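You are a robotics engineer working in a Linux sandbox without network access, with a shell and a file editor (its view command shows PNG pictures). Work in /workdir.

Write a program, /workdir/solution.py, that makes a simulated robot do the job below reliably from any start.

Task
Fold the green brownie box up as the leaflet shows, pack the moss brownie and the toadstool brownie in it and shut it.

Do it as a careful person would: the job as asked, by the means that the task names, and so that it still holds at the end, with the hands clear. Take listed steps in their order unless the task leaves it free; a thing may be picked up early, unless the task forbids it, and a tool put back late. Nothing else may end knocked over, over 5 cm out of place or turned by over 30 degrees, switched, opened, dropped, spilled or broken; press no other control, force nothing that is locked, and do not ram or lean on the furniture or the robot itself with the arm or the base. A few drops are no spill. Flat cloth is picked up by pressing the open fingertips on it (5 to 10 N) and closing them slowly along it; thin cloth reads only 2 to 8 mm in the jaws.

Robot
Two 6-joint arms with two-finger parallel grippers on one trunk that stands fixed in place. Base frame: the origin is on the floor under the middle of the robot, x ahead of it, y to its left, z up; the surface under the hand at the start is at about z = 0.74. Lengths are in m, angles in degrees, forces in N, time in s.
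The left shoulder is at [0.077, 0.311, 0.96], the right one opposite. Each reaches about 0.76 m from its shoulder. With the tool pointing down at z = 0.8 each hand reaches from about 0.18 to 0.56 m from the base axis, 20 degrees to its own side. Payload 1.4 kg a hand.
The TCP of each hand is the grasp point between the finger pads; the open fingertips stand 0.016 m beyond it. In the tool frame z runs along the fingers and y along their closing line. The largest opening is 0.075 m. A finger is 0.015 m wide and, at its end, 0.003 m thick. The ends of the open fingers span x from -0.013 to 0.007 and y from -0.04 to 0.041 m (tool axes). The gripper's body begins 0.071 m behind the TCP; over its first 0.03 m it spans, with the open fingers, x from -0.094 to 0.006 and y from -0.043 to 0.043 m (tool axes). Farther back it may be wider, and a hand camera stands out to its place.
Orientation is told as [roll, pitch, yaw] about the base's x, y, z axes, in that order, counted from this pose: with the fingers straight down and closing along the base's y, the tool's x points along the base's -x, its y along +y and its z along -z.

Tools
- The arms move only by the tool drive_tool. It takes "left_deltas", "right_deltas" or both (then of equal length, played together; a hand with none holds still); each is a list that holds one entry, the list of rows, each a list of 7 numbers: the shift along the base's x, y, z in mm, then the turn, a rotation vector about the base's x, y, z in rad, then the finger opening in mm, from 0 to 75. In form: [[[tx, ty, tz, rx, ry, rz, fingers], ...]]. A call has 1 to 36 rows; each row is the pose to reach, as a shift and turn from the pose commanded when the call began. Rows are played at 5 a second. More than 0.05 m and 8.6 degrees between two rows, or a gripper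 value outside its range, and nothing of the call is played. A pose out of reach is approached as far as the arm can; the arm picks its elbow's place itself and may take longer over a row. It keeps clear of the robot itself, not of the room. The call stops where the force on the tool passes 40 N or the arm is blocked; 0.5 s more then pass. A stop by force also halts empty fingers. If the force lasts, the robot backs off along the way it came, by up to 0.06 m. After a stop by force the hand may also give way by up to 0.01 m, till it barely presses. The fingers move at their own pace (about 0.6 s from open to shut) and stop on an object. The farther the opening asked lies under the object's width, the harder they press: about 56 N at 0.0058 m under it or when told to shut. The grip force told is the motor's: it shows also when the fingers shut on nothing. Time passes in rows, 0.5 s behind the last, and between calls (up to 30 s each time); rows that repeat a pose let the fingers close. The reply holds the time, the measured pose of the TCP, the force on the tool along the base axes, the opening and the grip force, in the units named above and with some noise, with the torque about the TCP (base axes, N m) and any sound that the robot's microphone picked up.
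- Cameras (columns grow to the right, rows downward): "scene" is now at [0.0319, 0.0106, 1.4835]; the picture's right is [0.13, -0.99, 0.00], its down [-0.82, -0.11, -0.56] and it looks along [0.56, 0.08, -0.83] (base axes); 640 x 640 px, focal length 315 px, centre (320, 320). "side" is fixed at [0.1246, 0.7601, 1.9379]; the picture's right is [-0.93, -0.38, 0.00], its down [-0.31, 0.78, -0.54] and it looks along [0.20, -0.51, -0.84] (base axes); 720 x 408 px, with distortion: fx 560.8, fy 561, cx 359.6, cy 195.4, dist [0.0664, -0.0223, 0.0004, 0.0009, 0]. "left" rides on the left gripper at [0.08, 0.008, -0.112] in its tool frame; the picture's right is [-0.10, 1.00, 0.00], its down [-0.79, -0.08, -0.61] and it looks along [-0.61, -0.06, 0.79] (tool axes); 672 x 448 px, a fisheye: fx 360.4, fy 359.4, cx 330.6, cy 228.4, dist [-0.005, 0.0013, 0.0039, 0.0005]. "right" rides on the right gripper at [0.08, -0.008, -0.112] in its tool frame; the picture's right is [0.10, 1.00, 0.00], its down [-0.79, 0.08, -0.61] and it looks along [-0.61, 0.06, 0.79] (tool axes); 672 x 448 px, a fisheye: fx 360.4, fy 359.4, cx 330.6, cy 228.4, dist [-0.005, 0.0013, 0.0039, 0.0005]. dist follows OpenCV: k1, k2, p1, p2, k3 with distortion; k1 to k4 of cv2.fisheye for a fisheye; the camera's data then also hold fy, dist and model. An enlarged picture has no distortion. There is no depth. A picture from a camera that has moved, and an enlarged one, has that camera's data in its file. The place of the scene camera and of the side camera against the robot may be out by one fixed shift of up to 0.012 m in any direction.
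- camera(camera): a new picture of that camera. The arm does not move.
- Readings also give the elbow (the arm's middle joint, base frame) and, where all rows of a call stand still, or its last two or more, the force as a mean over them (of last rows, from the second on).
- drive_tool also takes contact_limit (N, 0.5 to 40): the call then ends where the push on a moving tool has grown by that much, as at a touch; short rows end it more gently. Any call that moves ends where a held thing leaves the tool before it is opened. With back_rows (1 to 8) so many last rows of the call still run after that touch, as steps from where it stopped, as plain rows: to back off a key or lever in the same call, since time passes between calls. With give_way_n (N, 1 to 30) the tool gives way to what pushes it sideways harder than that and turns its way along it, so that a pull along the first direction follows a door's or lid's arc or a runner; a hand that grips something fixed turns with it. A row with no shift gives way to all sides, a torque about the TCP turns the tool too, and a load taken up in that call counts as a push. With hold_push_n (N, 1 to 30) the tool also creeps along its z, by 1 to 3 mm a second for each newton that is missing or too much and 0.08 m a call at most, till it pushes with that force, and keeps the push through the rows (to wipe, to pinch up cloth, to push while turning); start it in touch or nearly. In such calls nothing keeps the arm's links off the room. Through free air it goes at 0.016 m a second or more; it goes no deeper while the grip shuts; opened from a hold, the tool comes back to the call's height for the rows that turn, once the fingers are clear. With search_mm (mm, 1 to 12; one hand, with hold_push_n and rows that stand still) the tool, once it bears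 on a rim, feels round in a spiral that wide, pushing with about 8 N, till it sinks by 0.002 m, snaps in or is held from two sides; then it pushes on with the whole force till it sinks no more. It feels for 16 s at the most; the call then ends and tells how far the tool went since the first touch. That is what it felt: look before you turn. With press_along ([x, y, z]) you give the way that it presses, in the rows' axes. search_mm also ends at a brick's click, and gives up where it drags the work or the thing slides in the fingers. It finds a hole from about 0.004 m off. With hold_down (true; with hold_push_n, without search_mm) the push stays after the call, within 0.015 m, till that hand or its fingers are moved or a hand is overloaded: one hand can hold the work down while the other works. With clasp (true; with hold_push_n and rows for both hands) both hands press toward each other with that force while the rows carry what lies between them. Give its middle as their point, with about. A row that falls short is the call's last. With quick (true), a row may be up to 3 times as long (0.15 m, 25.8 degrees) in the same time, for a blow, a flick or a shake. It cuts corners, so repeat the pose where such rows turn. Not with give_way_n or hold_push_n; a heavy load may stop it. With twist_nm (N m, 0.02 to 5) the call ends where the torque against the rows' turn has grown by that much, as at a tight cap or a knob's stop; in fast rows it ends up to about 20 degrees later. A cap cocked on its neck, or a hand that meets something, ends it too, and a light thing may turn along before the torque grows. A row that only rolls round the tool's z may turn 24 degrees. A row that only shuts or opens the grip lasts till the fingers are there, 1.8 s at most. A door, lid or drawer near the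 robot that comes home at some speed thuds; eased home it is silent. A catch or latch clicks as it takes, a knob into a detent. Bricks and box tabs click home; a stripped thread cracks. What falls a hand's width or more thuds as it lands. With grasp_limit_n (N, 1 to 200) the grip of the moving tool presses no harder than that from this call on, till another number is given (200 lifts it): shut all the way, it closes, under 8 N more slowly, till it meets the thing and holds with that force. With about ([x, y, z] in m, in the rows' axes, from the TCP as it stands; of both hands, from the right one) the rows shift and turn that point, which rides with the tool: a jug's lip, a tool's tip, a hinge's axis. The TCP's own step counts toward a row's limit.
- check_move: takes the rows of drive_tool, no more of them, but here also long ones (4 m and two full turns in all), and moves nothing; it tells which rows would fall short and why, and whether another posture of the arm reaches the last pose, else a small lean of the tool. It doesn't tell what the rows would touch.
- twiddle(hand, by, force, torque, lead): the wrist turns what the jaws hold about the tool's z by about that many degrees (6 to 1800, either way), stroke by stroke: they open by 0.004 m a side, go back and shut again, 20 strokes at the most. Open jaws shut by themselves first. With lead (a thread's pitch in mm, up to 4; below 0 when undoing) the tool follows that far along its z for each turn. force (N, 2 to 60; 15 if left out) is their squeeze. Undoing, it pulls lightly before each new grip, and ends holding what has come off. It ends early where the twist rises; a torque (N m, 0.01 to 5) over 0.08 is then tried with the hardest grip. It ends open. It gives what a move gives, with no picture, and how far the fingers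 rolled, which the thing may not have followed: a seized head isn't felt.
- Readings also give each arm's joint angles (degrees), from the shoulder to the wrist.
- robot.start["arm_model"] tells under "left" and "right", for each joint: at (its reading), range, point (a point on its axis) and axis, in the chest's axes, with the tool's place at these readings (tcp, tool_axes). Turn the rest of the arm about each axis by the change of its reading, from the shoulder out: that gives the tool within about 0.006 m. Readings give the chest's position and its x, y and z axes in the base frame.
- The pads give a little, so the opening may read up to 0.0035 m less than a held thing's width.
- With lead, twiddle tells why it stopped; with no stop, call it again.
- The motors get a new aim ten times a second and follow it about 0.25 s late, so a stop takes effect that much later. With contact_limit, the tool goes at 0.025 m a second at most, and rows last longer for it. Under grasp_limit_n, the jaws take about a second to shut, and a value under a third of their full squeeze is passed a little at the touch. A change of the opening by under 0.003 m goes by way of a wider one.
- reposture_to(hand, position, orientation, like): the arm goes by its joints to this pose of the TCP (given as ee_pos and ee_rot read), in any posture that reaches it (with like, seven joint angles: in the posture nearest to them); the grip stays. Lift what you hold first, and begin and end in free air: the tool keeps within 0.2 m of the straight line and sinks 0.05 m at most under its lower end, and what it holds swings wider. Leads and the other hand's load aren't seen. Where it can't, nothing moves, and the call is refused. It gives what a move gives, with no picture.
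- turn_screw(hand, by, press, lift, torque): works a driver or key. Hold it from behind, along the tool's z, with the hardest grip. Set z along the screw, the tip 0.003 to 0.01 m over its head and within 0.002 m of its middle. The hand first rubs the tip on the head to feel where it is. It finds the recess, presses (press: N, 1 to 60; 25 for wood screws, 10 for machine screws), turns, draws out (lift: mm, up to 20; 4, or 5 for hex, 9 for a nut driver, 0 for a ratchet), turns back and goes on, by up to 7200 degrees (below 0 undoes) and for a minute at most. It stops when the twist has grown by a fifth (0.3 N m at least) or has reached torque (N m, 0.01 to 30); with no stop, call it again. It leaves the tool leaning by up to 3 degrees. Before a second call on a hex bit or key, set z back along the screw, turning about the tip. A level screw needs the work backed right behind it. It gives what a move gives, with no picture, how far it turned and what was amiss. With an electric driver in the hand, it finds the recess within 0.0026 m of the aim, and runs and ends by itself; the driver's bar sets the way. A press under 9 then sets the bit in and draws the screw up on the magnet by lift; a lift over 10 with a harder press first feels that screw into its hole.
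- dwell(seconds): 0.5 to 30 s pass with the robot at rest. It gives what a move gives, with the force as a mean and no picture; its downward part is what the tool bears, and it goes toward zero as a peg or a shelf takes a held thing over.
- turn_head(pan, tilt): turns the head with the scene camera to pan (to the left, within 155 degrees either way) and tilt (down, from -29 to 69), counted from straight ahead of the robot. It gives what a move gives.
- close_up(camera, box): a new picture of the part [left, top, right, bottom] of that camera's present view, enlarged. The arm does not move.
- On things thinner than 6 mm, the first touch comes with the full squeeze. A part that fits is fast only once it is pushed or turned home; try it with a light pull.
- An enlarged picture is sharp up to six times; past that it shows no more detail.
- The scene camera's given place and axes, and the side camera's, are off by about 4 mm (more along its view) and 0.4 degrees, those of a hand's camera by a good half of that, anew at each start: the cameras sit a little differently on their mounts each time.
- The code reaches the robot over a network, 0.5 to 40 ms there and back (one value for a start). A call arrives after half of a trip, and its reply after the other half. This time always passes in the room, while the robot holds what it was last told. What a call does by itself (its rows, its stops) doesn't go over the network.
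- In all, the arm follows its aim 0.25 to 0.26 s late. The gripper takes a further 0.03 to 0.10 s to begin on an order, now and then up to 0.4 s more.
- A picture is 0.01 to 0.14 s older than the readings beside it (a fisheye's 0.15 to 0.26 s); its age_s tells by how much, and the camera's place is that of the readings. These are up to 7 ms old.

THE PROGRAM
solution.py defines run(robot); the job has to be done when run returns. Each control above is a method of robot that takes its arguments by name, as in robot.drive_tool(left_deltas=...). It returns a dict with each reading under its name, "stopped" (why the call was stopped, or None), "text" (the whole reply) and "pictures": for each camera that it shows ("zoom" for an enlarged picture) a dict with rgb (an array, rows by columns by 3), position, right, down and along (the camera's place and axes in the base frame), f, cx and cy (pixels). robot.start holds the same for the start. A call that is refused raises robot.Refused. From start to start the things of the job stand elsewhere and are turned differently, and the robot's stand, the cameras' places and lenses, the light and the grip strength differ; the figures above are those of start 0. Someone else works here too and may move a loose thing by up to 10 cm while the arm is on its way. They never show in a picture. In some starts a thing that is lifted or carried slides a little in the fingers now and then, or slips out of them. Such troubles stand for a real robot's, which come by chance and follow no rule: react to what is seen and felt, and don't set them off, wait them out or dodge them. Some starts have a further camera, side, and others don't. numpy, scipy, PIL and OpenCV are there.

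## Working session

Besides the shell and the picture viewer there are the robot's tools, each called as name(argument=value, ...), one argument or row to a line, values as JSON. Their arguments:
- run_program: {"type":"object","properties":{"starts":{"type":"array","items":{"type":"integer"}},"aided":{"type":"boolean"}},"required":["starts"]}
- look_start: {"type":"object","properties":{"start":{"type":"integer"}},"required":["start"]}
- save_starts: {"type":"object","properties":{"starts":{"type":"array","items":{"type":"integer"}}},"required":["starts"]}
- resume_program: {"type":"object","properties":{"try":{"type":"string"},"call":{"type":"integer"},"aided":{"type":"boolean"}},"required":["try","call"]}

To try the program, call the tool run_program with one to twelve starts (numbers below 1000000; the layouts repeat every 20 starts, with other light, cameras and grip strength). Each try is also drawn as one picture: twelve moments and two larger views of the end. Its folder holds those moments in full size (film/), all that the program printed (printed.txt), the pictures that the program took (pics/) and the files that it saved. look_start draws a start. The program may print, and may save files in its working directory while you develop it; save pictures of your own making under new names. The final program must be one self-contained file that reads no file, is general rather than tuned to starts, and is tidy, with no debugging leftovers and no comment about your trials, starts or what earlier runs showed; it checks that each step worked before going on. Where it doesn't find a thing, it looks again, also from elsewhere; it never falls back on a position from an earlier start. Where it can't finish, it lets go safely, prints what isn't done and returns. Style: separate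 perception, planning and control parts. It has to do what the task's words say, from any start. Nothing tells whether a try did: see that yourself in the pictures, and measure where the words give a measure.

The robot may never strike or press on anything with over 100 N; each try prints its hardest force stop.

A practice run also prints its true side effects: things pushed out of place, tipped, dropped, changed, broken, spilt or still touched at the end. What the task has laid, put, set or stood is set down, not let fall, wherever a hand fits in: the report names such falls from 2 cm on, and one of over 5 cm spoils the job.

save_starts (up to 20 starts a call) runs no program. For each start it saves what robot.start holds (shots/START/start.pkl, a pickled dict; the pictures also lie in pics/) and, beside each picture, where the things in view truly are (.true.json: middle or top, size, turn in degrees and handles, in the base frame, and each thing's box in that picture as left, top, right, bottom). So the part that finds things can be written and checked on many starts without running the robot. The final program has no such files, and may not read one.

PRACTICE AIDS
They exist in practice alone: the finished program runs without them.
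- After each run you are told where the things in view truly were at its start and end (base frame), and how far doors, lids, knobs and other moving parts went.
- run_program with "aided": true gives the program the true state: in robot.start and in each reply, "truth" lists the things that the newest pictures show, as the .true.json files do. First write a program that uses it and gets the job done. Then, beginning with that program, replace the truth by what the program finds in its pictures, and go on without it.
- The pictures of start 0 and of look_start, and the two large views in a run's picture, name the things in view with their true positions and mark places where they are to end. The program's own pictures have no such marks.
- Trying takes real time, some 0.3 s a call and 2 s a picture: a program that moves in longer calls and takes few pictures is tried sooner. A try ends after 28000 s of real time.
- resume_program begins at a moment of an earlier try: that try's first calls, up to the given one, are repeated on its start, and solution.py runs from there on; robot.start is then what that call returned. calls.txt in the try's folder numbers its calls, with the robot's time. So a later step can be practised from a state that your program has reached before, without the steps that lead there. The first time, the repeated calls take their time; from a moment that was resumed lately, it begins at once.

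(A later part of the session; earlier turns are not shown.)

```bash
cd /workdir; sed -n 92,172p dev/src/b_perception.py; cat dev/src/c_planning.py
```

```text
    over_red, over_blue = np.moveaxis(view.hues, 2, 0)
    if name == "moss brownie":
        likeness = np.clip((over_blue - 0.28) / 0.2, 0, 1) * np.clip(1 - np.abs(over_red - 0.13) / 0.2, 0, 0.5) * 2
    else:
        dots = int(view.picture["f"] * 9 / np.linalg.norm(frame[:3, 3] - top)) | 1
        likeness = cv2.morphologyEx(np.clip((-over_red - 0.35) / 0.25, 0, 1) * (over_blue < 0.3), cv2.MORPH_CLOSE,
                                    cv2.getStructuringElement(cv2.MORPH_ELLIPSE, (dots, dots)))
    corners = np.array([(-1, -1), (1, -1), (1, 1), (-1, 1)]) * BROWNIE[:2] / 2
    shapes = {yaw: [corners @ turn(Z, yaw)[:2, :2].T] for yaw in yaws}
    return best_match(view, frame, likeness, np.asarray(top, float), reach, step, shapes)


def match_fingertip(view, corners, way):
    """By how many pixels a finger's outline shows off these corners (in the tool's frame), and how clearly."""
    corners = view.pixels(apply(inv(view.frame) @ view.tool, corners))
    pixels = np.vstack([np.linspace(a, b, 9)[1:-1] for a, b in zip(corners, corners[1:])])
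    along = np.repeat(np.diff(corners, axis=0), 7, axis=0)
    normals = along[:, ::-1] * [way, -way] / np.linalg.norm(along, axis=1, keepdims=True)
    light = np.sqrt(cv2.GaussianBlur(np.float32(view.picture["rgb"][..., 1]), (0, 0), 1))
    offsets = block(np.arange(-20, 20.1, 0.5), np.arange(-20, 20.1, 0.5), (0,))[:, :2]
    slopes = sample(np.dstack(np.gradient(light)[::-1]), pixels + offsets[:, None])
    scores = np.sqrt(np.maximum(0, (slopes * normals).sum(2))).mean(1)
    return offsets[scores.argmax()], scores.max()


def card_solids():
    """Per panel its bounding planes and which of them are green rather than a cut rim; points along all edges."""
    planes, green = np.zeros((len(PANELS), 10, 4)), np.ones((len(PANELS), 10), bool)
    planes[..., 3], edges = -1, []
    for k, (name, (_, _, _, outline)) in enumerate(PANELS.items()):
        sides = ConvexHull(outline).equations
        creases = [(*way, offset) for n, (parent, way, offset, _) in PANELS.items() if parent and name in (n, parent)]
        planes[k, :2 + len(sides)] = [(0, 0, 1, -CARD), (0, 0, -1, 0), *np.insert(sides, 2, 0, axis=1)]
        green[k, 2:2 + len(sides)] = [any(np.allclose(side * [s, s, -s], c) for c in creases for s in (1, -1))
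                                      for side in sides]
        for a, b in zip(np.array(outline), np.roll(outline, -1, 0)):
            length = np.linalg.norm(b - a)
            count = int(length / 4.5)
            edges += [(k, *(a + (b - a) * (i + 0.5) / count), z, *(b - a) / length, 0)
                      for i in range(count) for z in (0, CARD)]
    edges = np.array(edges)
    return planes, green, edges[:, 0].astype(int), edges[:, 1:4], edges[:, 4:]


PLANES, GREEN_PLANES, EDGE_PANEL, EDGE_POINTS, EDGE_TANGENTS = card_solids()


def cast(frames, rays):
    """For rays from the origin: how far along each the card is met, and whether it is green there."""
    normals = PLANES[..., :3] @ frames[:, :3, :3].transpose(0, 2, 1)
    heights = PLANES[..., 3] - (normals @ frames[:, :3, 3:])[..., 0]
    rates = np.float32(normals) @ np.float32(rays.T)
    rates[rates == 0] = 1e-9
    crossings = -np.float32(heights)[..., None] / rates
    entries = np.where(rates < 0, crossings, np.float32(-np.inf))
    depth = entries.max(1)
    depth[(depth < 0) | (depth > np.where(rates > 0, crossings, np.float32(np.inf)).min(1))] = np.inf
    panel, ray = depth.argmin(0), np.arange(len(rays))
    depth = depth[panel, ray]
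    return depth, GREEN_PLANES[panel, entries[panel, :, ray].argmax(1)] & np.isfinite(depth)


def green_borders(view, frames):
    """Points of the card's edges where the picture should pass from green to something else.

    frames are the panels' poses in the camera's frame. Gives panel numbers, points, pixels and outward normals."""
    R = frames[EDGE_PANEL, :3, :3]
    points = (R @ EDGE_POINTS[..., None])[..., 0] + frames[EDGE_PANEL, :3, 3]
    tangents = (R @ EDGE_TANGENTS[..., None])[..., 0]
    pixels = view.pixels(points)
    along = view.pixels(points + tangents) - pixels
    stretch, distance = np.linalg.norm(along, axis=1), np.linalg.norm(points, axis=1)
    keep = (points[:, 2] > 10) & (sample(view.clear, pixels) > 0) & (stretch * distance > 0.15 * view.picture["f"])
    panel, points, pixels, distance = EDGE_PANEL[keep], points[keep], pixels[keep], distance[keep]
    aside = np.cross(tangents[keep], points)
    aside *= (1.3 * distance / view.picture["f"] / np.linalg.norm(aside, axis=1))[:, None]
    depth, green = (np.split(a, 3) for a in cast(frames, np.vstack([points, points + aside, points - aside])))
    normals = (along[keep] / stretch[keep, None])[:, ::-1] * [1, -1]
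    normals *= np.where((((view.pixels(points + aside) - pixels) * normals).sum(1) > 0) == green[2], 1, -1)[:, None]
    keep = (green[1] != green[2]) & (depth[0] > 1 - 2 / distance)
    return panel[keep], points[keep], pixels[keep], normals[keep]


# ====================================================== planning ======================================================
# Poses of the tool in the card's frame, unless a base is given.

BLANK_SPOTS = {"near side": on_table(414, -215, -6), "far side": on_table(372, -215, -3)}
TRAY_SPOT, TRAY_YAW, WING_YAW = (400, -110), -3, -35


class Step:
    """A pose to pass, with the jaws' opening and the force that the tool's point `at` is to put on the work."""

    def __init__(self, T, gap=None, push=(0, 0, 0), at=TIP, rows=1):
        self.T, self.gap, self.push, self.at, self.rows = T, gap, np.asarray(push, float), np.asarray(at, float), rows

    def placed(self, base):
        return Step(base @ self.T, self.gap, base[:3, :3] @ self.push, self.at, self.rows)


def at(point, R, local=TIP):
    """The pose with orientation R that has the tool's point `local` at `point`."""
    return pose(R, np.asarray(point, float) - R @ np.asarray(local, float))


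def pad_at(point, R, toward, gap):
    """Likewise for the tip of the finger that lies toward the given direction."""
    return at(point, R, TIP + np.sign(R[:, 1] @ toward) * gap / 2 * Y)


def aimed(azimuth, tilt, spin):
    """Fingers tilted from straight down toward an azimuth, and spun about their own axis."""
    return turn(Z, azimuth) @ turn(Y, -tilt) @ turn(Z, spin) @ TOOL_DOWN


def leaning(about_x, about_y, spin=0):
    return turn(Y, about_y) @ turn(X, about_x) @ turn(Z, spin) @ TOOL_DOWN


def tool_axes(across, along):
    return np.column_stack([across, np.cross(along, across), along])


def lifted(T, height):
    return shift(0, 0, height) @ T


def backed(T, distance):
    return T @ shift(0, 0, -distance)


def between(states, step=6):
    """States filled in between the given ones, without the first."""
    return np.vstack([np.linspace(a, b, int(np.abs(np.subtract(b, a)).max() / step) + 2)[1:]
                      for a, b in zip(states, states[1:])])


def comfortable(hand, T):
    """Whether the arm reaches this pose with room to spare and clear of the robot's platform."""
    points = np.vstack(arm_solids(hand, T, 75)[:11])
    return joint_margin(hand, T) > 6 and (points - PLATFORM.max(0))[:, ::2].max(1).min() > 30


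def parked(hand):
    return at([270, 430 if hand == "left" else -450, 920], TOOL_DOWN)


def tray_at(yaw, tilt):
    """The tray at its work spot, tipped forward over its front edge."""
    return on_table(*TRAY_SPOT, yaw) @ about([0, HALF + CARD / 2, 0], X, -tilt)


def handiest(hand, options, bases):
    """The first of these poses that the arm reaches best wherever the card lies on its way."""
    return max(options, key=lambda T: sum(comfortable(hand, lifted(B @ T, z)) for B in bases for z in (0, 40)))


def blank_presser(base, goal, flat):
    """The open fingertips astride a crease near its end, where the table resists a turn least."""
    points = [(-55, -HALF), (55, -HALF), (-55, -135), (55, -200)][0 if flat else 2:]
    return handiest("right", [at([*point, CARD], aimed(0, tilt, 0)) for tilt in (0, 10, 20, 30) for point in points],
                    (base, goal))


def drag_stages(base, goal, grip):
    """Poses of the dragging hand. Card turns under it only while it slides, and lags; so the hand turns further than
    the card has to, and a short drag goes out and back."""
    start, end = base @ grip, goal @ grip
    swing = bearing((inv(base) @ goal)[:3, 0])
    end = about(apply(end, TIP), Z, 0.4 * swing) @ end
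    if abs(swing) < 3 or apart(start, end)[0] > 5 * abs(swing):
        return [end]
    detour = max((spot[0, 3] - goal[0, 3] for spot in BLANK_SPOTS.values()), key=abs)
    return [shift(detour, 0, 0) @ blend(start, end, 0.5), end]


def side_pinch(name, height):
    """Open jaws astride a flat side, the outer tip on the table; gives the pose and that tip in the tool's frame."""
    outward = PANELS[name][1][0]
    R = turn(Z, 90 - 90 * outward) @ turn(Y, 5) @ turn(Z, 90 * outward) @ TOOL_DOWN
    outer = TIP + np.sign(R[0, 1] * outward) * 37.5 * Y
    return at([outward * (HALF + WALL + 5), -25, height], R, outer), outer


SIDE_PUSHER = {"far side": "right", "near side": "left"}
BASE_HOLD = {"left": at([-25, 25, CARD], aimed(-60, 36, -90)), "right": at([22, -28, CARD], leaning(25, 4, 90))}
WALL_HOLD = at([10, 183, CARD], aimed(-85, 40, 90))


def side_pusher(name, angle, radius=50, force=0, facing=None):
    """One finger's pad behind a side that stands at this angle; it pushes square to the angle `facing`, if given."""
    outward, (c, s) = PANELS[name][1][0], unit(angle)
    if name == "far side":
        R, y = leaning(20, 10, 90), -25
    else:
        R, y = leaning(-35, np.interp(angle, [20, 110], [-12, -30]), -90), 28
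    gap = np.interp(angle, [30, 90], [75, 28])
    T = pad_at([outward * (HALF + radius * c), y, radius * s + 2.5], R, outward * X, gap)
    c, s = unit(facing or angle)
    return Step(T, gap, force * np.array([-outward * s, 0, c]))


def ear_grip(name, side_angle, ear_angle, depth=20, facing=None):
    """Jaws over an ear's upper edge, turned as for the ear's angle `facing` if that is given."""
    side, (_, end) = PANELS[name][:2]
    outward = PANELS[side][1][0]
    flat = at([outward * (132.5 - depth), end * 110, CARD / 2], tool_axes(outward * end * Y, -outward * X))
    T, turned = (panel_poses(np.eye(4), {side: side_angle, name: angle})[name] @ flat
                 for angle in (ear_angle, ear_angle if facing is None else facing))
    return at(apply(T, TIP), turned[:3, :3])


def side_grip(depth):
    """Jaws over the upper edge of the near side, which stands upright."""
    return at([-HALF, -25, WALL + CARD / 2 - depth], leaning(36, 0.4, 90))


def wall_raiser(wall, roll, force=0):
    """Fingertips behind the walls: `wall` is the front wall's angle, `roll` that of the two creases above it."""
    if roll > 35:
        upright = wall_roller(max(roll, 45), 0)
        T = about([0, HALF, CARD / 2], X, wall - 90) @ upright.T
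        too_low = max(0, 20 - bearing(-T[1:3, 2]))
        T = about(apply(T, TIP + upright.gap / 2 * Y), X, too_low) @ T
        return Step(T, upright.gap, [0, *force * unit(wall + 90)])
    roll = max(roll, 0.2 * wall)
    heading = wall + roll
    crease = np.array([HALF, CARD / 2]) + WALL * unit(wall) + 6.6 * unit(wall + roll / 2)
    point = crease + 61 * unit(heading) - 18 * unit(max(heading, 58)) + 4 * unit(heading - 90)
    return Step(at([wall / 3 - 32, *point], leaning(-45, -25)), 0, [0, *force * unit(heading + 90)])


def wall_roller(roll, force):
    """One fingertip on the inner wall; the other comes down behind the front wall and keeps it from falling back."""
    rolls = [45, 62, 78, 92, 120, 150]
    lean, room = np.interp(roll, rolls, [45, 46, 38, 30, 16, 6]), np.interp(roll, rolls, [8, 6, -1, -2, -1, 0])
    crease = np.array([HALF, WALL + CARD / 2]) + 6.6 * unit(90 + min(0.8 * roll, 87))
    point = crease + 38 * unit(90 + roll) + CARD / 2 * unit(roll)
    gap = (HALF + CARD / 2 + room - point[0]) / unit(lean)[0]
    return Step(pad_at([10, *point], leaning(-lean, -25), -Y, gap), gap, [0, -3, -force])


def wall_grip(height, y=68.3, x=-10, tilt=18):
    """Jaws astride the rolled front wall."""
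    return at([x, y, height], leaning(0, -tilt))


def wall_presser(height):
    """Shut fingertips across the top of the rolled wall."""
    return at([-10, 64.5, height], leaning(0, -20, -90))


def wing_grip(name, angles):
    """Jaws on a wing's free end."""
    outward, (c, s) = PANELS[name][1][0], unit(-3 if name == "far wing" else 8)
    R = tool_axes(-np.array([outward * c, s, 0]), np.array([-outward * s, c, 0]))
    return panel_poses(np.eye(4), angles)[name] @ at([outward * 111, -236, CARD / 2], R)


def flap_grip(angles):
    c, s = unit(20)
    return panel_poses(np.eye(4), angles)["flap"] @ at([0, -294.5, CARD / 2], tool_axes([-c, s, 0], [s, c, 0]))


def brownie_grip(brownie, tilt, roll=0):
    """Jaws on a brownie's long sides, leaning toward its +y end."""
    return brownie @ at([0, 10, 7], leaning(-tilt, roll, -90))


def brownie_pick(brownie):
    """The brownie's pose with +y toward the left shoulder, and the least tilt and roll with which the arm reaches."""
    if brownie[:3, 1] @ (SHOULDER["left"] - brownie[:3, 3]) < 0:
        brownie = brownie @ pose(turn(Z, 180))
    for _, tilt, roll in sorted((t + 4 * abs(r), t, r) for t in range(18, 48, 2) for r in range(-15, 16, 3)):
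        if all(joint_margin("left", lifted(brownie_grip(brownie, tilt, roll), z)) > 6 for z in (0, 40)):
            return brownie, tilt, roll
    raise Stumble("the brownie is out of reach")


BERTHS = {"moss brownie": shift(-29, -7, CARD) @ pose(turn(Y, 3)),
          "toadstool brownie": shift(30, -7, CARD) @ pose(turn(Y, -6))}


def upper_tip_at(y, z, slope, way, gap, x, lean=-10):
    """Fingers one above the other, pointing along way * y and down by `slope`."""
    return at([x, y, z], turn(X, way * (90 - slope)) @ turn(Y, lean) @ TOOL_DOWN, TIP + way * gap / 2 * Y)


def lid_pusher(wall, lid, slope, gap, off, force=0):
    """The upper fingertip behind the lid; the lower one ends up behind the back wall."""
    outward = unit(270 - wall - lid)
    point = np.array([-HALF, CARD / 2]) + WALL * unit(180 - wall) + 40 * unit(180 - wall - lid) + off * outward
    return Step(upper_tip_at(*point, slope, 1, gap, 15), gap, [0, *-force * outward], rows=4)


LID_RAISE = [(60, 8, 25, 36, 4.5), (80, 18, 30, 46, 4.5), (90, 30, 35, 52, 4), (90, 42, 40, 52, 3), (90, 51, 43, 52, 2)]


def fence(y):
    """Shut fingers before the front wall."""
    return upper_tip_at(y, 35, 25, -1, 0, 0)


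def flap_pusher(y, z, inward=0, down=0):
    """The upper fingertip on the flap; pushed home, the lower one meets the front wall and then the table."""
    return Step(upper_tip_at(y, z, 16, -1, 75, 0), 75, [0, -inward, -down], rows=3)


def flap_tuck(angles):
    """The upper fingertip swings the flap in over the front wall, and then takes it down behind that wall."""
    hinge = apply(panel_poses(np.eye(4), angles)["flap"], [0, -PANELS["flap"][2], CARD / 2])[1:]
    first = 180 - angles["back wall"] - angles["lid"] - angles["flap"]
    arc = [np.maximum(hinge + 31 * unit(heading), [52, 0]) for heading in np.linspace(first + 25, -72, 5)]
    forces = [(0, 0), (1, 0), (3, 0), (4, 0), (5, 1), (5, 4), (4, 6)]
    return [flap_pusher(*point, *force) for point, force in zip([*arc, (52, 92), (53, 80)], forces)]


def lid_presser(z):
    return upper_tip_at(34, z, 60, -1, 0, 0, -15)


def joint_path(hand, poses):
    """Poses that lead from each of the given ones to the next by the joints."""
    path = []
    for A, B in zip(poses, poses[1:]):
        first, last = inverse_kinematics(hand, A), inverse_kinematics(hand, B)
        count = int(max(*np.divide(apart(A, B), [35, 7]), np.abs(last - first).max() / 8)) + 1
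        path += [tool_pose(hand, q) for q in np.linspace(first, last, count + 1)[1:]]
    return path


def route(hand, start, goal, height, gap):
    """Steps that rise to the height over the table, cross by the joints and come down to the goal."""
    def raised(T, level):
        return leaned_within_reach(hand, lifted(T, max(0, level - apply(T, TIP)[2])))

    def column(T):
        return [raised(T, z) for z in np.arange(TABLE + height, apply(T, TIP)[2] + 5, -30)[::-1]]

    up, down = column(start), column(goal)[::-1] + [goal]
    across = [raised(T, TABLE + height) for T in joint_path(hand, [(up or [start])[-1], down[0]])[:-1]]
    return [Step(T) for T in up] + [Step(T, gap) for T in across + down]
```

```bash
cd /workdir; cat dev/src/d_control.py; sed -n 1,250p dev/src/e_job.py
```

```text
# ====================================================== control =======================================================

class Arms:
    """Drives the soft arms to true poses: makes up for their errors, their friction and their give under load."""
    STIFFNESS = np.radians([70.0, 70.0, 70.0, 25.0, 10.0, 10.0])  # N m for a degree of lag
    DEAD_BAND = np.array([0.35, 1.2, 1.0, 0.9, 0.8, 0.7])         # lag with which a joint comes to rest
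    MOST_LAG, MOST_OFFSET = 9.0, 105.0                            # beyond these the robot takes the arm for blocked
    FLEX = 7.0                                                    # by which dragging fingertips trail their reading

    def __init__(self, robot, belief):
        self.robot, self.belief, self.reading = robot, belief, robot.start
        self.aim = {h: self.read(h) for h in HANDS}
        self.opening = {h: self.gap(h) for h in HANDS}
        self.push = {h: np.zeros(3) for h in HANDS}
        self.band = {h: {1: self.DEAD_BAND.copy(), -1: -self.DEAD_BAND} for h in HANDS}
        self.heard, self.carrying = "", False

    def call(self, name, **arguments):
        try:
            reply = getattr(self.robot, name)(**arguments)
        except self.robot.Refused as refusal:
            raise Stumble(f"{name} was refused: {refusal}") from refusal
        if "left_ee_pos" in reply:
            self.reading = reply
        self.heard += str(reply.get("heard", ""))
        return reply

    def wait(self, seconds):
        self.call("dwell", seconds=seconds)

    def read(self, hand):
        R = Rotation.from_euler("xyz", self.reading[hand + "_ee_rot"], degrees=True).as_matrix() @ TOOL_DOWN
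        return pose(R, 1000 * np.array(self.reading[hand + "_ee_pos"]))

    def joints(self, hand):
        return inverse_kinematics(hand, self.read(hand))

    def pose(self, hand):
        return tool_pose(hand, self.joints(hand) + self.belief.joint_errors(hand))

    def gap(self, hand):
        return 1000 * self.reading[hand + "_finger_gap"]

    def force(self, hand):
        return np.array(self.reading[hand + "_contact_force"])

    def tip_moment(self, hand):
        return np.array(self.reading[hand + "_moment"]) - np.cross(self.read(hand)[:3, :3] @ TIP, self.force(hand)) / 1000

    def loaded(self, hand):
        return np.linalg.norm(self.push[hand]) > 5

    def move(self, pace=30.0, spin=6.0, free=True, **paths):
        """Plays each hand's steps, at most `pace` mm and `spin` degrees a row; `free` says that it touches nothing."""
        planned = {h: self._rows(h, steps, pace, spin) for h, steps in paths.items()}
        before = {h: self.joints(h) for h in paths}
        self._play({h: rows + rows[-1:] for h, (rows, _) in planned.items()})
        for h, (_, way) in planned.items():
            if free and not self.push[h].any():
                self._learn_friction(h, way, before[h])

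    def reach(self, hand, T, gap=None, tolerance=2.0):
        """Moves through free air, and again while the fingertips are off by more than the tolerance."""
        for _ in range(3):
            self.move(**{hand: [Step(T, gap)]})
            if np.linalg.norm(apply(self.pose(hand), TIP) - apply(T, TIP)) < tolerance:
                return

    def travel(self, height, **goals):
        """goals: hand -> (pose, opening)."""
        self.move(46, 8.2, **{h: route(h, self.pose(h), T, height, gap) for h, (T, gap) in goals.items()})

    def swing(self, hand, poses, gap=None):
        self.move(46, 8.2, **{hand: [Step(T, gap) for T in joint_path(hand, [self.pose(hand), *poses])]})

    def press(self, hand, force, rows=4):
        """Presses straight down from where the hand is; with no force it takes the load off."""
        self.move(free=False, **{hand: [Step(self.pose(hand), push=-force * Z, rows=rows)]})

    def slide(self, hand, goal, force):
        """Slides to the goal while it presses down; leads the aim on till the friction gives."""
        way = (goal - self.pose(hand))[:3, 3] * [1, 1, 0]
        way /= np.linalg.norm(way)
        push, goal = force * (0.45 * way - Z), shift(*self.FLEX * way) @ goal
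        aim = goal
        self.move(15, **{hand: [Step(self.pose(hand), push=push), Step(aim, push=push)]})
        for _ in range(4):
            short = (apply(goal, TIP) - apply(self.pose(hand), TIP)) * [1, 1, 0]
            if short @ way < 5:
                break
            aim = shift(*short) @ aim
            self.move(15, **{hand: [Step(aim, push=push, rows=2)]})

    def nudge(self, hand, axis, degrees):
        """Turns the aim about the fingertips, whatever the load."""
        self._play({hand: [(about(apply(self.aim[hand], TIP), axis, degrees) @ self.aim[hand], self.opening[hand])]})

    def jaws(self, hand, gap, limit=None, rows=3):
        self._play({hand: [(self.aim[hand], gap)] * rows}, **({"grasp_limit_n": limit} if limit else {}))
        return self.gap(hand)

    def _rows(self, hand, steps, pace, spin):
        """The aims for the steps, and the way that each joint goes last."""
        T, gap, push, rest = self.pose(hand), self.opening[hand], self.push[hand], self.joints(hand)
        low, high = self.band[hand][-1], self.band[hand][1]
        lead = np.clip(inverse_kinematics(hand, self.aim[hand]) - rest, low, high) * (not push.any())
        rows, way = [], np.zeros(6)
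        for step in steps:
            count = int(np.ceil(max(step.rows, *np.divide(apart(T, step.T), [pace, spin]))))
            end_gap = gap if step.gap is None else step.gap
            for s in np.arange(1, count + 1) / count:
                here = blend(T, step.T, s)
                q = inverse_kinematics(hand, here) - self.belief.joint_errors(hand)
                moves = np.abs(q - rest) > 0.12
                way = np.where(moves, np.sign(q - rest), way)
                lead = np.where(moves, np.where(q > rest, high, low), lead)
                rest = np.where(moves, q, rest)
                lag = joint_torques(hand, q, push + (step.push - push) * s, apply(here, step.at)) / self.STIFFNESS
                offset = apart(here, tool_pose(hand, q + lag))[0]
                lag /= max(1.0, abs(lag[1]) / self.MOST_LAG, offset / self.MOST_OFFSET)
                rows.append((tool_pose(hand, q + lead + lag), gap + (end_gap - gap) * s))
            T, gap, push = step.T, end_gap, step.push
        self.push[hand] = push
        return rows, way

    def _learn_friction(self, hand, way, before):
        q = self.joints(hand)
        lag = inverse_kinematics(hand, self.aim[hand]) - q
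        for j in np.flatnonzero(way):
            side = int(way[j])
            band = self.band[hand][side]
            if abs(q[j] - before[j]) > 0.12 or side * lag[j] > side * band[j]:
                band[j] += 0.6 * (side * np.clip(side * lag[j], 0, 2.2 * self.DEAD_BAND[j]) - band[j])

    def _play(self, rows, **options):
        timeline = []
        for k in range(max(map(len, rows.values()))):
            timeline += self._bridged({h: r[min(k, len(r) - 1)] for h, r in rows.items()}, timeline and timeline[-1])
        while timeline:
            chunk, timeline = timeline[:36], timeline[36:]
            wanted = {h: (self.aim[h], self.opening[h]) for h in HANDS}
            deltas = {h + "_deltas": [[self._delta(h, *row[h]) for row in chunk]] for h in chunk[0]}
            reply = self.call("drive_tool", **deltas, **options)
            cut = reply["stopped"] or next((f"{key}: {reply[key]}" for key in reply if "out of reach" in key), None)
            for h in chunk[0]:
                self.aim[h], self.opening[h] = chunk[-1][h]
            if not cut:
                continue
            self.aim = {h: self.read(h) for h in HANDS}
            row = re.search(r"row (\d+)", cut)
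            if self.carrying or not row or "held thing left" not in cut:
                self.push = {h: np.zeros(3) for h in HANDS}
                self.opening.update({h: self.gap(h) for h in chunk[0] if self.opening[h] > self.gap(h)})
                raise Stumble(cut)
            rest = [{**wanted, **later} for later in chunk[int(row.group(1)) - 1:] + timeline]
            timeline = self._bridged(rest[0]) + rest[1:]

    def _bridged(self, row, start=None):
        """The row, cut up into as many as the robot takes."""
        start = start or {h: (self.aim[h], self.opening[h]) for h in row}
        spans = np.array([apart(start[h][0], row[h][0]) for h in row])
        parts = int(np.ceil(max(1, (spans / [48.0, 8.3]).max())))
        return [{h: (blend(start[h][0], row[h][0], i / parts), row[h][1]) for h in row} for i in range(1, parts + 1)]

    def _delta(self, hand, T, gap):
        A = self.aim[hand]
        return [float(n) for n in (*T[:3, 3] - A[:3, 3], *rotvec(T[:3, :3] @ A[:3, :3].T), np.clip(gap, 0, 75))]


# ====================================================== the job =======================================================

class Job:
    EARS = ("near front ear", "far front ear", "far back ear", "near back ear")
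    FRONT = ("front wall", "wall top", "inner wall")
    LID = ("back wall", "lid", "flap", "near wing", "far wing")

    def __init__(self, robot):
        self.belief = Belief()
        self.arms = Arms(robot, self.belief)
        self.eyes = Eyes(self.arms, self.belief)
        self.pinning = set()    # hands that press the card onto the table
        self.tray_grip = None   # the left hand's pose in the card's frame while it holds the tray
        self.packed = set()

    def stages(self):
        """What is to be done, in order: its name, its test, the step that does it, and the creases that this moves."""
        def folded(name, least, *later):  # once a later crease is folded there is no going back
            return lambda: self.angle(name) >= least or any(self.angle(crease) > 30 for crease in later)

        sides = [("near side", "far side"), ("far side", "near side")]
        return [
            ("find the blank", lambda: self.belief.base is not None, self.survey, ()),
            *[(f"loosen the {n}", folded(n, 6.5), partial(self.loosen_side, n), (n,)) for n in sides[0]],
            *[(f"fold the {n} up", folded(n, 88, *ears_of(n)), partial(self.fold_side, n), (n, *ears_of(n)))
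              for n in sides[1]],
            *[(f"fold the {n} in", folded(n, 80, "front wall"), partial(self.fold_ear, n), (n, PANELS[n][0]))
              for n in self.EARS],
            ("roll the front wall over", lambda: self.angle(*self.FRONT) > 225, self.roll_wall, self.FRONT),
            ("click its tabs home", self.clicked, self.click_wall, self.FRONT),
            *[(f"fold the {n} up", folded(n, 88), partial(self.fold_wing, n), self.LID) for n in self.LID[:2:-1]],
            ("fold the flap up", folded("flap", 45), self.fold_flap, self.LID),
            *[(f"pack the {n}", partial(self.packed.__contains__, n), partial(self.pack, n), ()) for n in BERTHS],
            ("tuck the lid in", lambda: self.angle("flap") > 80 and self.lid_angle() > 150, self.tuck_lid, self.LID[:3]),
            ("press the lid shut", lambda: self.lid_angle() > 174, self.press_lid, self.LID[:3])]

    def run(self, tries=8):
        stages, tried = self.stages(), Counter()
        while undone := [stage for stage in stages if not stage[1]()]:
            name, _, step, creases = undone[0]
            tried[name] += 1
            if tried[name] > tries:
                self.clear_off()
                print("Not done: " + "; ".join(stage[0] for stage in undone) + ".")
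                return
            self.attempt(name, step, creases)
        print("The box is folded, packed and shut.")

    def attempt(self, name, step, creases):
        before = {crease: self.angle(crease) for crease in creases}
        try:
            step()
        except Stumble as trouble:
            print(f"Trying to {name}: {trouble}")
            self.recover(before)

    # ------------------------------------------------- common moves -------------------------------------------------

    def angle(self, *names):
        return sum(self.belief.angles[name] for name in names)

    def move(self, pace=30.0, spin=6.0, free=True, **paths):
        """As Arms.move, with the steps in the card's frame."""
        self.arms.move(pace, spin, free, **{h: [step.placed(self.belief.base) for step in path]
                                            for h, path in paths.items()})

    def approach(self, hand, T, gap, height=110):
        """Goes to a pose by the card and looks whether the card is still there."""
        goal = self.belief.base @ T
        self.arms.travel(height, **{hand: (goal, gap)})
        self.eyes.look(hand)
        if apart(goal, self.belief.base @ T)[0] > 22:
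            raise Stumble("the card has been moved")

    def lies_at(self, spot, distance=28, angle=8):
        return np.all(np.less(apart(self.belief.base, spot), (distance, angle)))

    def rise(self, hand, height, gap=None):
        T = self.arms.pose(hand)
        self.arms.move(free=False, **{hand: [Step(T, rows=4 if self.arms.loaded(hand) else 1),
                                             Step(leaned_within_reach(hand, lifted(T, height)), gap)]})
        self.pinning.discard(hand)

    def pin(self, hand, T, gap=0, force=18):
        """Presses the card onto the table with the fingertips."""
        self.approach(hand, lifted(T, 25), gap, 130)
        self.arms.reach(hand, self.belief.base @ lifted(T, 8), tolerance=3)
        self.move(free=False, **{hand: [Step(lifted(T, -4), rows=3)]})
        self.arms.press(hand, force, 8)
        self.pinning.add(hand)
        self.belief.stir(3, 1)

    def grasp(self, hand, limit, widths=(0.8, 6)):
        if not widths[0] < self.arms.jaws(hand, 0, limit) < widths[1]:
            raise Stumble(f"the {hand} jaws closed to {self.arms.gap(hand):.1f} mm")

    def park(self, *hands):
        self.arms.travel(170, **{h: (parked(h), 75) for h in hands})

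    def clear_off(self):
        """Sets down and lets go of whatever is held and takes both hands away."""
        def let_go(hand):
            self.arms.press(hand, 0)
            self.arms.jaws(hand, max(self.arms.gap(hand) + 15, 25))
            self.arms.move(free=False, **{hand: [Step(leaned_within_reach(hand, backed(self.arms.pose(hand), 55)))]})

        self.arms.carrying, self.pinning = False, set()
        moves = [partial(let_go, "right"), partial(let_go, "left"), partial(self.park, "right"),
                 partial(self.park, "left")]
        if self.tray_grip is not None:
            moves.insert(1, partial(self.move_tray, (bearing(self.belief.base[:3, 0]), 0)))
        for move in moves:
            with suppress(Stumble):
                move()
        self.tray_grip = None

    def recover(self, before):
        """Lets go and finds out afresh how the card lies; `before` has the earlier angles of the creases worked on."""
        self.clear_off()
        if self.belief.base is not None:
            self.belief.stir(15, 6)
            self.belief.loosen(before, 25)
            sprung = {name: lasting_fold(self.angle(name)) for name in before}
            with suppress(Stumble):
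                self.eyes.look("scene", guesses=(before, sprung))

    def survey(self):
        self.park(*HANDS)
        self.arms.wait(0.5)
        for hand in HANDS:
            self.eyes.view(hand)
        try:
            self.eyes.find_card()
        except Stumble:
            self.belief.base = None
            raise

    # --------------------------------------------------- the tray ---------------------------------------------------

    def drag_blank(self, spot, *tolerances):
        """Drags the blank under two fingertips to where the hands can work on it, unless it lies there."""
        for _ in range(5):
            if self.lies_at(spot, *tolerances):
                return
            if "left" in self.pinning:
                self.rise("left", 100)
            self.pin("right", blank_presser(self.belief.base, spot, self.angle(*SIDE_PUSHER) < 45), 75, 14)
            grip = inv(self.belief.base) @ self.arms.pose("right")
            for stage in drag_stages(self.belief.base, spot, grip):
                self.arms.slide("right", stage, 14)
            lag = apply(self.arms.pose("right"), TIP) - apply(spot @ grip, TIP)
            self.belief.put(flattened(shift(*lag) @ spot), 12, 5)
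            self.rise("right", 50)
            self.eyes.look("scene", "right")
        raise Stumble("the blank doesn't follow")

    def loosen_side(self, name):
        """Pinches a flat side between its rim and the base and rolls it, so that it stays a little off the table."""
        self.drag_blank(BLANK_SPOTS[name], 15, 5)
        self.approach("right", side_pinch(name, 25)[0], 75, 100)
        base, (down, outer) = self.belief.base, side_pinch(name, 1)
        axis = -PANELS[name][1][0] * base[:3, 1]
        self.arms.reach("right", base @ lifted(down, 8))
        self.move(right=[Step(down, rows=3), Step(lifted(down, -4), push=-18 * Z, at=outer, rows=7)])
        moments = []
        for _ in range(16):  # roll on the outer tip till the inner one bears as well
            moments.append(self.arms.tip_moment("right") @ axis)
            if moments[-1] < max(moments) - 0.6:
                break
            self.arms.nudge("right", axis, 0.6)
        gap = self.arms.jaws("right", WALL - 12, 20, rows=1)
        T, inner = self.arms.pose("right"), outer * [1, -gap / 75, 1]
        self.arms.move(spin=8, right=[Step(about(apply(T, inner), axis, roll) @ T, push=-17 * Z, at=inner)
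                                      for roll in (7, 14, 21, 28, 34)])
        self.arms.jaws("right", 75)
        self.rise("right", 60)
        self.belief.stir(7, 2)
        self.belief.expect({name: 8}, 5)
        self.eyes.look("scene", "right")

    def fold_side(self, name):
        """One hand holds the base down; a finger of the other bends the side over till it will stay upright."""
        hand, ears, first = SIDE_PUSHER[name], ears_of(name), max(0, self.angle(name) - 25)
        self.drag_blank(BLANK_SPOTS["far side"], 20, 7)
        self.approach(hand, lifted(side_pusher(name, first, 50 if first else 76).T, 25), 75, 130)
        self.pin(OTHER[hand], BASE_HOLD[OTHER[hand]])
        self.eyes.look(hand)
        if first:
            entry = [side_pusher(name, first)]
        else:
            self.arms.reach(hand, self.belief.base @ lifted(side_pusher(name, 0, 74).T, 6))
            self.arms.reach(hand, self.belief.base @ side_pusher(name, 1, 73).T)
            entry = [side_pusher(name, 4, 45)]
        stroke = [side_pusher(name, angle, force=4) for angle in np.linspace(first + 10, 140, 14)]
        self.move(8, free=False, **{hand: entry + stroke})
        for force in (10, 15):
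            self.move(free=False, **{hand: [side_pusher(name, angle, 52, force * share, facing) for angle, share, facing
                                            in np.linspace((145, 0.6, 132), (165, 1, 147), 6)]})
            self.arms.wait(9)
            self.belief.stir(3, 1, 0.6)
            self.belief.expect({name: 152}, 10)
            self.belief.expect(dict.fromkeys(ears, -45), 30)
            self.eyes.look(hand, "scene", guesses=[{name: 160, **dict.fromkeys(ears, -74)},
                                                   {name: 140, **dict.fromkeys(ears, -10)}])
            if self.angle(name) > 151:
                break
        way_back = [side_pusher(name, angle, 54) for angle in np.linspace(155, 82, 6)]
        self.move(15, free=False, **{hand: way_back + [Step(lifted(way_back[-1].T, 50), 50)]})
        self.belief.expect({name: lasting_fold(self.angle(name))}, 4)
        self.belief.expect({ear: -lasting_fold(-self.angle(ear)) for ear in ears}, 12)
        self.rise(OTHER[hand], 110)
        self.belief.stir(4, 1.5)
        self.eyes.look(hand, "scene")

    def fold_ear(self, name, bend=152):
        """The left hand holds the blank down; the right takes the ear from above and turns it on its crease."""
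        side = PANELS[name][0]
        self.drag_blank(BLANK_SPOTS["far side"])
        if "left" not in self.pinning:
            self.approach("right", at([0, -60, 130], leaning(0, -10)), 44, 130)
            self.pin("left", WALL_HOLD)

        def facing():
            return max(self.angle(name), 0 if name == "far front ear" else -12)

        def grip(depth):
            return ear_grip(name, self.angle(side), self.angle(name), depth, facing())

        self.approach("right", grip(-15), 44)
        self.move(right=[Step(grip(20))])
        self.grasp("right", 30)
        first, lean = facing(), self.angle(side)
        self.move(spin=8, free=False, right=[Step(ear_grip(name, np.interp(a, [first, first + 30], [lean, 87]), a))
                                             for a in np.linspace(first, bend, 22)])
        self.arms.wait(8)
        self.move(spin=8, free=False, right=[Step(ear_grip(name, np.interp(a, [90, 120], [89, 87]), a))
                                             for a in np.linspace(bend, 90, 9)[1:]])
        self.arms.jaws("right", 24, rows=2)
        self.move(right=[Step(ear_grip(name, 89, 90, -30))])
        self.belief.stir(2.5, 1, 0.5)
        self.belief.expect({name: 88}, 6)
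        self.belief.expect({side: 88}, 3)
        self.eyes.look("right")

    def roll_wall(self):
        """The right hand holds the tray by its near side while the left raises the front wall and rolls it over."""
        self.raise_wall()
        done = min(110, self.angle(*self.FRONT[1:]))
```

```bash
cd /workdir; sed -n 250,560p dev/src/e_job.py
```

```text
        done = min(110, self.angle(*self.FRONT[1:]))
        self.move(7, 4, False, left=[wall_roller(roll, min(roll / 15, 6)) for roll in (45, 62, 78, 92, 106, 120)
                                     if roll > done])
        for force in (13, 20):  # the sides may lean in a little and have to be wedged apart
            if self.above(wall_roller(120, 0).T) > 9:
                self.move(free=False, left=[wall_roller(120, force)] * 4)
        self.move(7, 4, False, left=[wall_roller(135, 5), wall_roller(150, 4)])
        self.belief.stir(3, 1.5, 0.7)
        self.belief.expect({"front wall": 90, "near side": 90, "far side": 90, **dict.fromkeys(self.EARS[:2], 90)}, 1.5)
        self.belief.expect({"wall top": 85, "inner wall": 65}, 10)
        if self.above(wall_roller(150, 0).T) > 18:
            raise Stumble("the inner wall didn't go over the ears")
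        self.eyes.look("left", "scene")
        self.move(free=False, left=[Step(wall_grip(30), 24, rows=4)])
        self.arms.press("right", 0, 3)
        self.arms.jaws("right", 24, rows=2)
        self.move(right=[Step(backed(side_grip(28), 80))])
        self.belief.stir(4, 2, 0.6)

    def above(self, T):
        """How far the left hand has stayed above this pose."""
        return (self.arms.pose("left") - self.belief.base @ T)[2, 3]

    def raise_wall(self):
        """Tips the tray back to get a finger under the inner wall, raises the wall and slides the tray to its spot."""
        first, roll = max(14, self.angle("front wall") - 10), self.angle(*self.FRONT[1:])
        flat, under = first < 15, wall_raiser(first, roll)
        if flat:
            self.drag_blank(BLANK_SPOTS["far side"])
        if "left" in self.pinning:
            self.rise("left", 40)
        self.approach("right", side_grip(-15), 36)
        self.approach("left", shift(0, 35, 15) @ under.T, under.gap, 60 if flat else 150)
        self.move(right=[Step(side_grip(28))])
        self.grasp("right", 200)
        grip = inv(self.belief.base) @ self.arms.pose("right")
        tipped = about([0, -HALF, 0], X, 10 if flat else 0) @ grip
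        self.move(free=False, right=[Step(tipped, rows=4)], left=[Step(shift(0, 32, 0) @ under.T, rows=4)])
        self.move(12, left=[under])
        self.move(free=False, right=[Step(grip, rows=3), Step(grip, push=-10 * Z, rows=4)])
        stroke = [wall_raiser(wall, roll, 2 if roll < 35 else 5) for wall in np.linspace(first, 86, 12)]
        self.move(14, free=False, left=stroke)
        stages = [blend(self.belief.base, tray_at(TRAY_YAW, 0), s) for s in np.linspace(0, 1, 12)]
        self.arms.move(free=False, right=[Step(B @ grip, push=-3 * Z) for B in stages],
                       left=[stroke[-1].placed(B) for B in stages])
        self.arms.press("right", 10)
        self.belief.put(flattened(self.arms.pose("right") @ inv(grip)), 5, 2.5, 0.7)
        self.belief.expect({"front wall": 85, **dict.fromkeys(self.FRONT[1:], max(roll, 12) / 2)}, 7)
        self.belief.loosen(("near side", *self.EARS[:2]), 3)
        self.eyes.look("scene", "left", "right")

    def clicked(self):
        return "click" in self.arms.heard

    def click_wall(self):
        """Squeezes the rolled wall low down, presses on it and eases the grip, so that the tabs drop into the slots;
        if they haven't clicked home by then, presses on the wall's top."""
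        self.park("right")
        if apart(self.arms.pose("left"), self.belief.base @ wall_grip(30))[0] > 25:
            self.approach("left", wall_grip(80, 62), 56)
        else:
            self.eyes.look("left", "scene")
        self.move(free=False, left=[Step(wall_grip(30, 66), 44, rows=3), Step(wall_grip(12, 66), rows=4),
                                    Step(wall_grip(12), 34, rows=3)])
        self.grasp("left", 200, (3, 16))
        self.move(free=False, left=[Step(wall_grip(12), rows=4)])
        self.arms.press("left", 12)
        for limit in (20, 8):
            self.arms.jaws("left", 0, limit, rows=4)
        if not self.clicked():
            self.arms.press("left", 20)
        self.arms.press("left", 0, 3)
        self.arms.move(free=False, left=[Step(self.arms.pose("left"), 30, rows=4)])
        self.move(left=[Step(wall_grip(78), 36)])
        self.belief.stir(5, 2)
        self.belief.expect({"wall top": 80, "inner wall": 98}, 10)
        self.eyes.look("left", "scene")
        if not self.clicked():
            self.pin("left", wall_presser(66), 0, 22)
            self.rise("left", 25)

    # ---------------------------------------------------- the lid ---------------------------------------------------

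    def take_tray(self, grip=wall_grip(22)):
        if apart(self.arms.pose("left"), lifted(self.belief.base @ grip, 56))[0] > 20:
            self.approach("left", lifted(grip, 56), 36)
        self.move(left=[Step(lifted(grip, 56), 36), Step(grip)])
        self.grasp("left", 25, (5, 14))
        self.belief.stir(3, 1.5)
        self.eyes.look("left")
        self.tray_grip = inv(self.belief.base) @ self.arms.pose("left")

    def release_tray(self):
        if self.tray_grip is not None:
            self.arms.press("left", 0, 3)
            self.arms.jaws("left", 30, rows=2)
            self.tray_grip = None
            self.rise("left", 62)
            self.belief.stir(4, 2)

    def restore_tray(self):
        """Slides the tray back to its spot if it has been moved."""
        spot = tray_at(TRAY_YAW, 0)
        if not self.lies_at(spot):
            grips = [wall_grip(26, x=x, tilt=tilt) for x, tilt in ((-10, 18), (-30, 30), (-40, 42), (20, 12), (40, 0))]
            self.take_tray(handiest("left", grips, (self.belief.base, self.belief.base, spot)))
            self.move_tray((TRAY_YAW, 0))
            self.release_tray()
            self.eyes.look("left", "scene")

    def hold_tray(self):
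        if self.tray_grip is None:
            self.restore_tray()
            self.take_tray()

    def tray_step(self, yaw, tilt):
        return Step(tray_at(yaw, tilt) @ self.tray_grip, push=-4 * Z)

    def move_tray(self, *places):
        """Takes the held tray through these (yaw, tilt)."""
        self.arms.move(spin=5, free=False, left=[self.tray_step(*place) for place in places])
        self.note_tray(places[-1][1])

    def note_tray(self, tilt):
        if self.arms.gap("left") < 3:
            self.tray_grip = None
            raise Stumble("the tray slipped out of the left hand")
        base = self.arms.pose("left") @ inv(self.tray_grip)
        self.belief.put(base if tilt else flattened(base), 4, 2, 2.5 if tilt else 0.5)

    def take_lid_part(self, grip, gap):
        """Takes a wing or the flap, at the pose grip(), from behind the lid with the right hand."""
        self.eyes.look("scene", "left")
        self.arms.swing("right", [backed(self.belief.base @ grip(), 70)], gap)
        self.eyes.look("right")
        self.arms.reach("right", backed(self.belief.base @ grip(), 35), tolerance=4)
        self.move(15, right=[Step(grip())])
        self.grasp("right", 200)

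    def leave_lid_part(self):
        self.arms.jaws("right", 30, rows=2)
        self.arms.move(right=[Step(backed(self.arms.pose("right"), 55))])
        self.eyes.look("scene", "right")
        self.arms.move(right=[Step(backed(self.arms.pose("right"), 30))])

    def fold_wing(self, name, bend=159):
        """With the tray tipped forward the lid hangs in the air, and the right hand can take a wing and turn it."""
        def lead(*states):  # each is the tray's tilt and the angles of back wall, lid and wing
            states = between(states)
            grips = [tray_at(WING_YAW, tilt) @ wing_grip(name, {"back wall": wall, "lid": lid, name: wing})
                     for tilt, wall, lid, wing in states]
            self.arms.move(45, 9, False, left=[self.tray_step(WING_YAW, tilt) for tilt in states[:, 0]],
                           right=[Step(T) for T in grips])

        self.hold_tray()
        flat = self.angle("back wall") < 25
        tilt = 45 if flat else max(0, 60 - self.angle("back wall", "lid"))
        ahead = backed(tray_at(WING_YAW, tilt) @ wing_grip(name, self.belief.angles), 85)
        self.arms.swing("right", [ahead], 50)
        if flat:
            self.move_tray((-5, 0), (-5, 20), (-12, 35), (-25, 45), (WING_YAW, 45))
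        else:
            self.move_tray((WING_YAW, tilt))
        self.belief.loosen(("back wall", "lid"), 2)
        self.take_lid_part(lambda: wing_grip(name, self.belief.angles), 50)
        state = (tilt, self.angle("back wall"), self.angle("lid"), self.angle(name))
        if flat:
            lead(state, (0, 60, 4, 10), (0, 101, -11, 10))
            self.arms.wait(6)
            state = (0, 101, -11, 10)
        if name == "far wing":
            bent, end = (0, 68, 4, bend), (15, 48, 2, 93)
            lead(state, (0, 68, 4, max(80, state[3])), bent)
        else:
            bent, end = (*state[:3], bend), (*state[:3], 93)
            lead(state, bent)
        self.arms.wait(12)
        lead(bent, end)
        self.note_tray(end[0])
        self.belief.expect({name: 93, "back wall": 40 if flat else self.angle("back wall")}, 6)
        self.belief.loosen(("lid", "flap"), 3)
        self.leave_lid_part()

    def fold_flap(self, bend=100):
        """Folds the flap only part of the way: its spring is what will hold the lid shut."""
        def lead(*states):
            self.move(spin=8, free=False, right=[Step(flap_grip(dict(zip(self.LID, s)))) for s in between(states)])

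        self.hold_tray()
        self.move_tray((bearing(self.belief.base[:3, 0]), 0), (TRAY_YAW, 0))
        self.belief.loosen(("back wall", "lid"), 2)
        self.take_lid_part(lambda: flap_grip(self.belief.angles), 60)
        wall, lid, flap = (self.angle(name) for name in self.LID[:3])
        lead((wall, lid, flap), (wall + 4, lid - 4, bend))
        self.arms.wait(6)
        lead((wall + 4, lid - 4, bend), (wall, lid, 56))
        self.note_tray(0)
        self.belief.expect({"flap": 56}, 6)
        self.belief.loosen(("back wall", "lid"), 2)
        self.leave_lid_part()

    # ---------------------------------------------- packing and shutting --------------------------------------------

    def pack(self, name):
        self.release_tray()
        self.park(*HANDS)
        self.arms.wait(0.5)
        self.eyes.look("scene")
        brownie = self.eyes.find_brownie(name)
        if not self.lies_well(brownie):
            self.carry(name, brownie)
            self.park("left")
            self.belief.stir(3, 1.5)
            self.eyes.look("scene")
            brownie = self.eyes.find_brownie(name)
        if self.lies_well(brownie):
            self.packed.add(name)

    def lies_well(self, brownie):
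        """Whether it lies in the tray and leaves room for the wings and the flap."""
        corners = apply(inv(self.belief.base) @ brownie, block((-0.5, 0.5), (-0.5, 0.5), (0,)) * BROWNIE)
        return np.abs(corners[:, 0]).max() < 63 and -HALF < corners[:, 1].min() and corners[:, 1].max() < 50

    def carry(self, name, brownie):
        opening = 60 if in_tray(self.belief.base, brownie) else 72
        for _ in range(3):
            brownie, tilt, roll = brownie_pick(brownie)
            self.arms.travel(110, left=(lifted(brownie_grip(brownie, tilt, roll), 40), opening))
            self.arms.wait(0.5)
            expected, brownie = brownie, self.eyes.measure_brownie(self.eyes.view("left"), name, brownie, 110)
            if brownie is None:
                raise Stumble(f"the {name} isn't under the hand")
            distance, angle = apart(expected, brownie)
            if distance < 15 and angle < 10:
                break
        grip = brownie_grip(brownie, tilt, roll)
        self.arms.reach("left", lifted(grip, 20))
        self.arms.move(free=False, left=[Step(grip, rows=3)])
        self.grasp("left", 7, (35, 54))
        berth = brownie_grip(BERTHS[name], tilt, roll)
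        self.arms.carrying = True
        for _ in range(3):
            over = self.belief.base @ lifted(berth, 75)
            self.arms.travel(92, left=(over, None))
            self.eyes.look("left")
            if self.arms.gap("left") < 30:
                raise Stumble(f"the {name} slipped out of the hand")
            if apart(over, self.belief.base @ lifted(berth, 75))[0] < 8:
                break
        self.arms.reach("left", self.belief.base @ lifted(berth, 26))
        self.move(free=False, left=[Step(lifted(berth, 0.5), rows=4)])
        self.arms.carrying = False
        self.arms.jaws("left", 56)
        self.move(15, left=[Step(lifted(berth, 30)), Step(lifted(berth, 80))])

    def lid_angle(self):
        return self.angle("back wall", "lid")

    def tuck_lid(self):
        """The right hand swings the lid forward against the left, which then tucks the flap in."""
        self.release_tray()
        self.restore_tray()
        self.approach("left", fence(92), 0)
        self.move(left=[Step(fence(74.5))])
        behind = lid_pusher(min(50, self.angle("back wall") + self.angle("lid") / 3), 0, 20, 30, 22).T
        way = [upper_tip_at(-260, 220, 70, 1, 30, 15), upper_tip_at(-250, 100, 35, 1, 30, 15), behind]
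        self.arms.swing("right", [self.belief.base @ T for T in way], 30)
        self.move(free=False, right=[lid_pusher(*state, force=2) for state in LID_RAISE])
        self.move(left=[Step(fence(115)), flap_pusher(115, 145)])
        self.belief.stir(5, 3, 0.5)
        self.belief.expect({"back wall": 89}, 3)
        self.belief.expect({"lid": 57}, 8)
        self.eyes.look("scene", "left", "right")
        if self.lid_angle() < 132:
            raise Stumble("the wings didn't go in")
        above, *tuck = flap_tuck(self.belief.angles)
        self.move(left=[above])
        self.move(free=False, left=tuck)
        if self.above(tuck[-1].T) > 7:
            self.move(free=False, left=[flap_pusher(54, 80, 3, 11)])
        self.move(free=False, right=[lid_pusher(90, 64, 48, 52, 2, force=2)])
        self.move(free=False, left=[flap_pusher(95, 90)])
        self.belief.stir(4, 2, 0.5)
        self.belief.expect({"back wall": 88}, 3)
        self.belief.expect({"lid": 73, "flap": 90}, 14)
        self.eyes.look("scene", "left", guesses=[{"flap": 56}])
        if self.angle("flap") < 80:
            raise Stumble("the flap didn't go in")
        self.move(left=[Step(flap_pusher(95, 150).T, 0), Step(lid_presser(135))])

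    def press_lid(self):
        """Presses the lid home and holds it till its crease has given."""
        if apart(self.arms.pose("left"), self.belief.base @ lid_presser(135))[0] > 25:
            self.approach("left", lid_presser(135), 0, 170)
        self.move(free=False, left=[Step(lid_presser(66), rows=10), Step(lid_presser(65), push=-8 * Z, rows=5)])
        if self.above(lid_presser(65)) > 2:
            self.arms.press("left", 15)
        self.arms.move(free=False, right=[Step(backed(self.arms.pose("right"), 60))])
        self.arms.wait(15)
        self.rise("left", 55)
        self.park(*HANDS)
        self.arms.wait(5)
        self.belief.stir(4, 2)
        self.belief.expect({"back wall": 89, "lid": 88, "flap": 91}, 5)
        self.eyes.look("scene", guesses=[{"lid": 72, "flap": 99}, {"back wall": 52, "lid": 48, "flap": 57}])


def run(robot):
    Job(robot).run()
```

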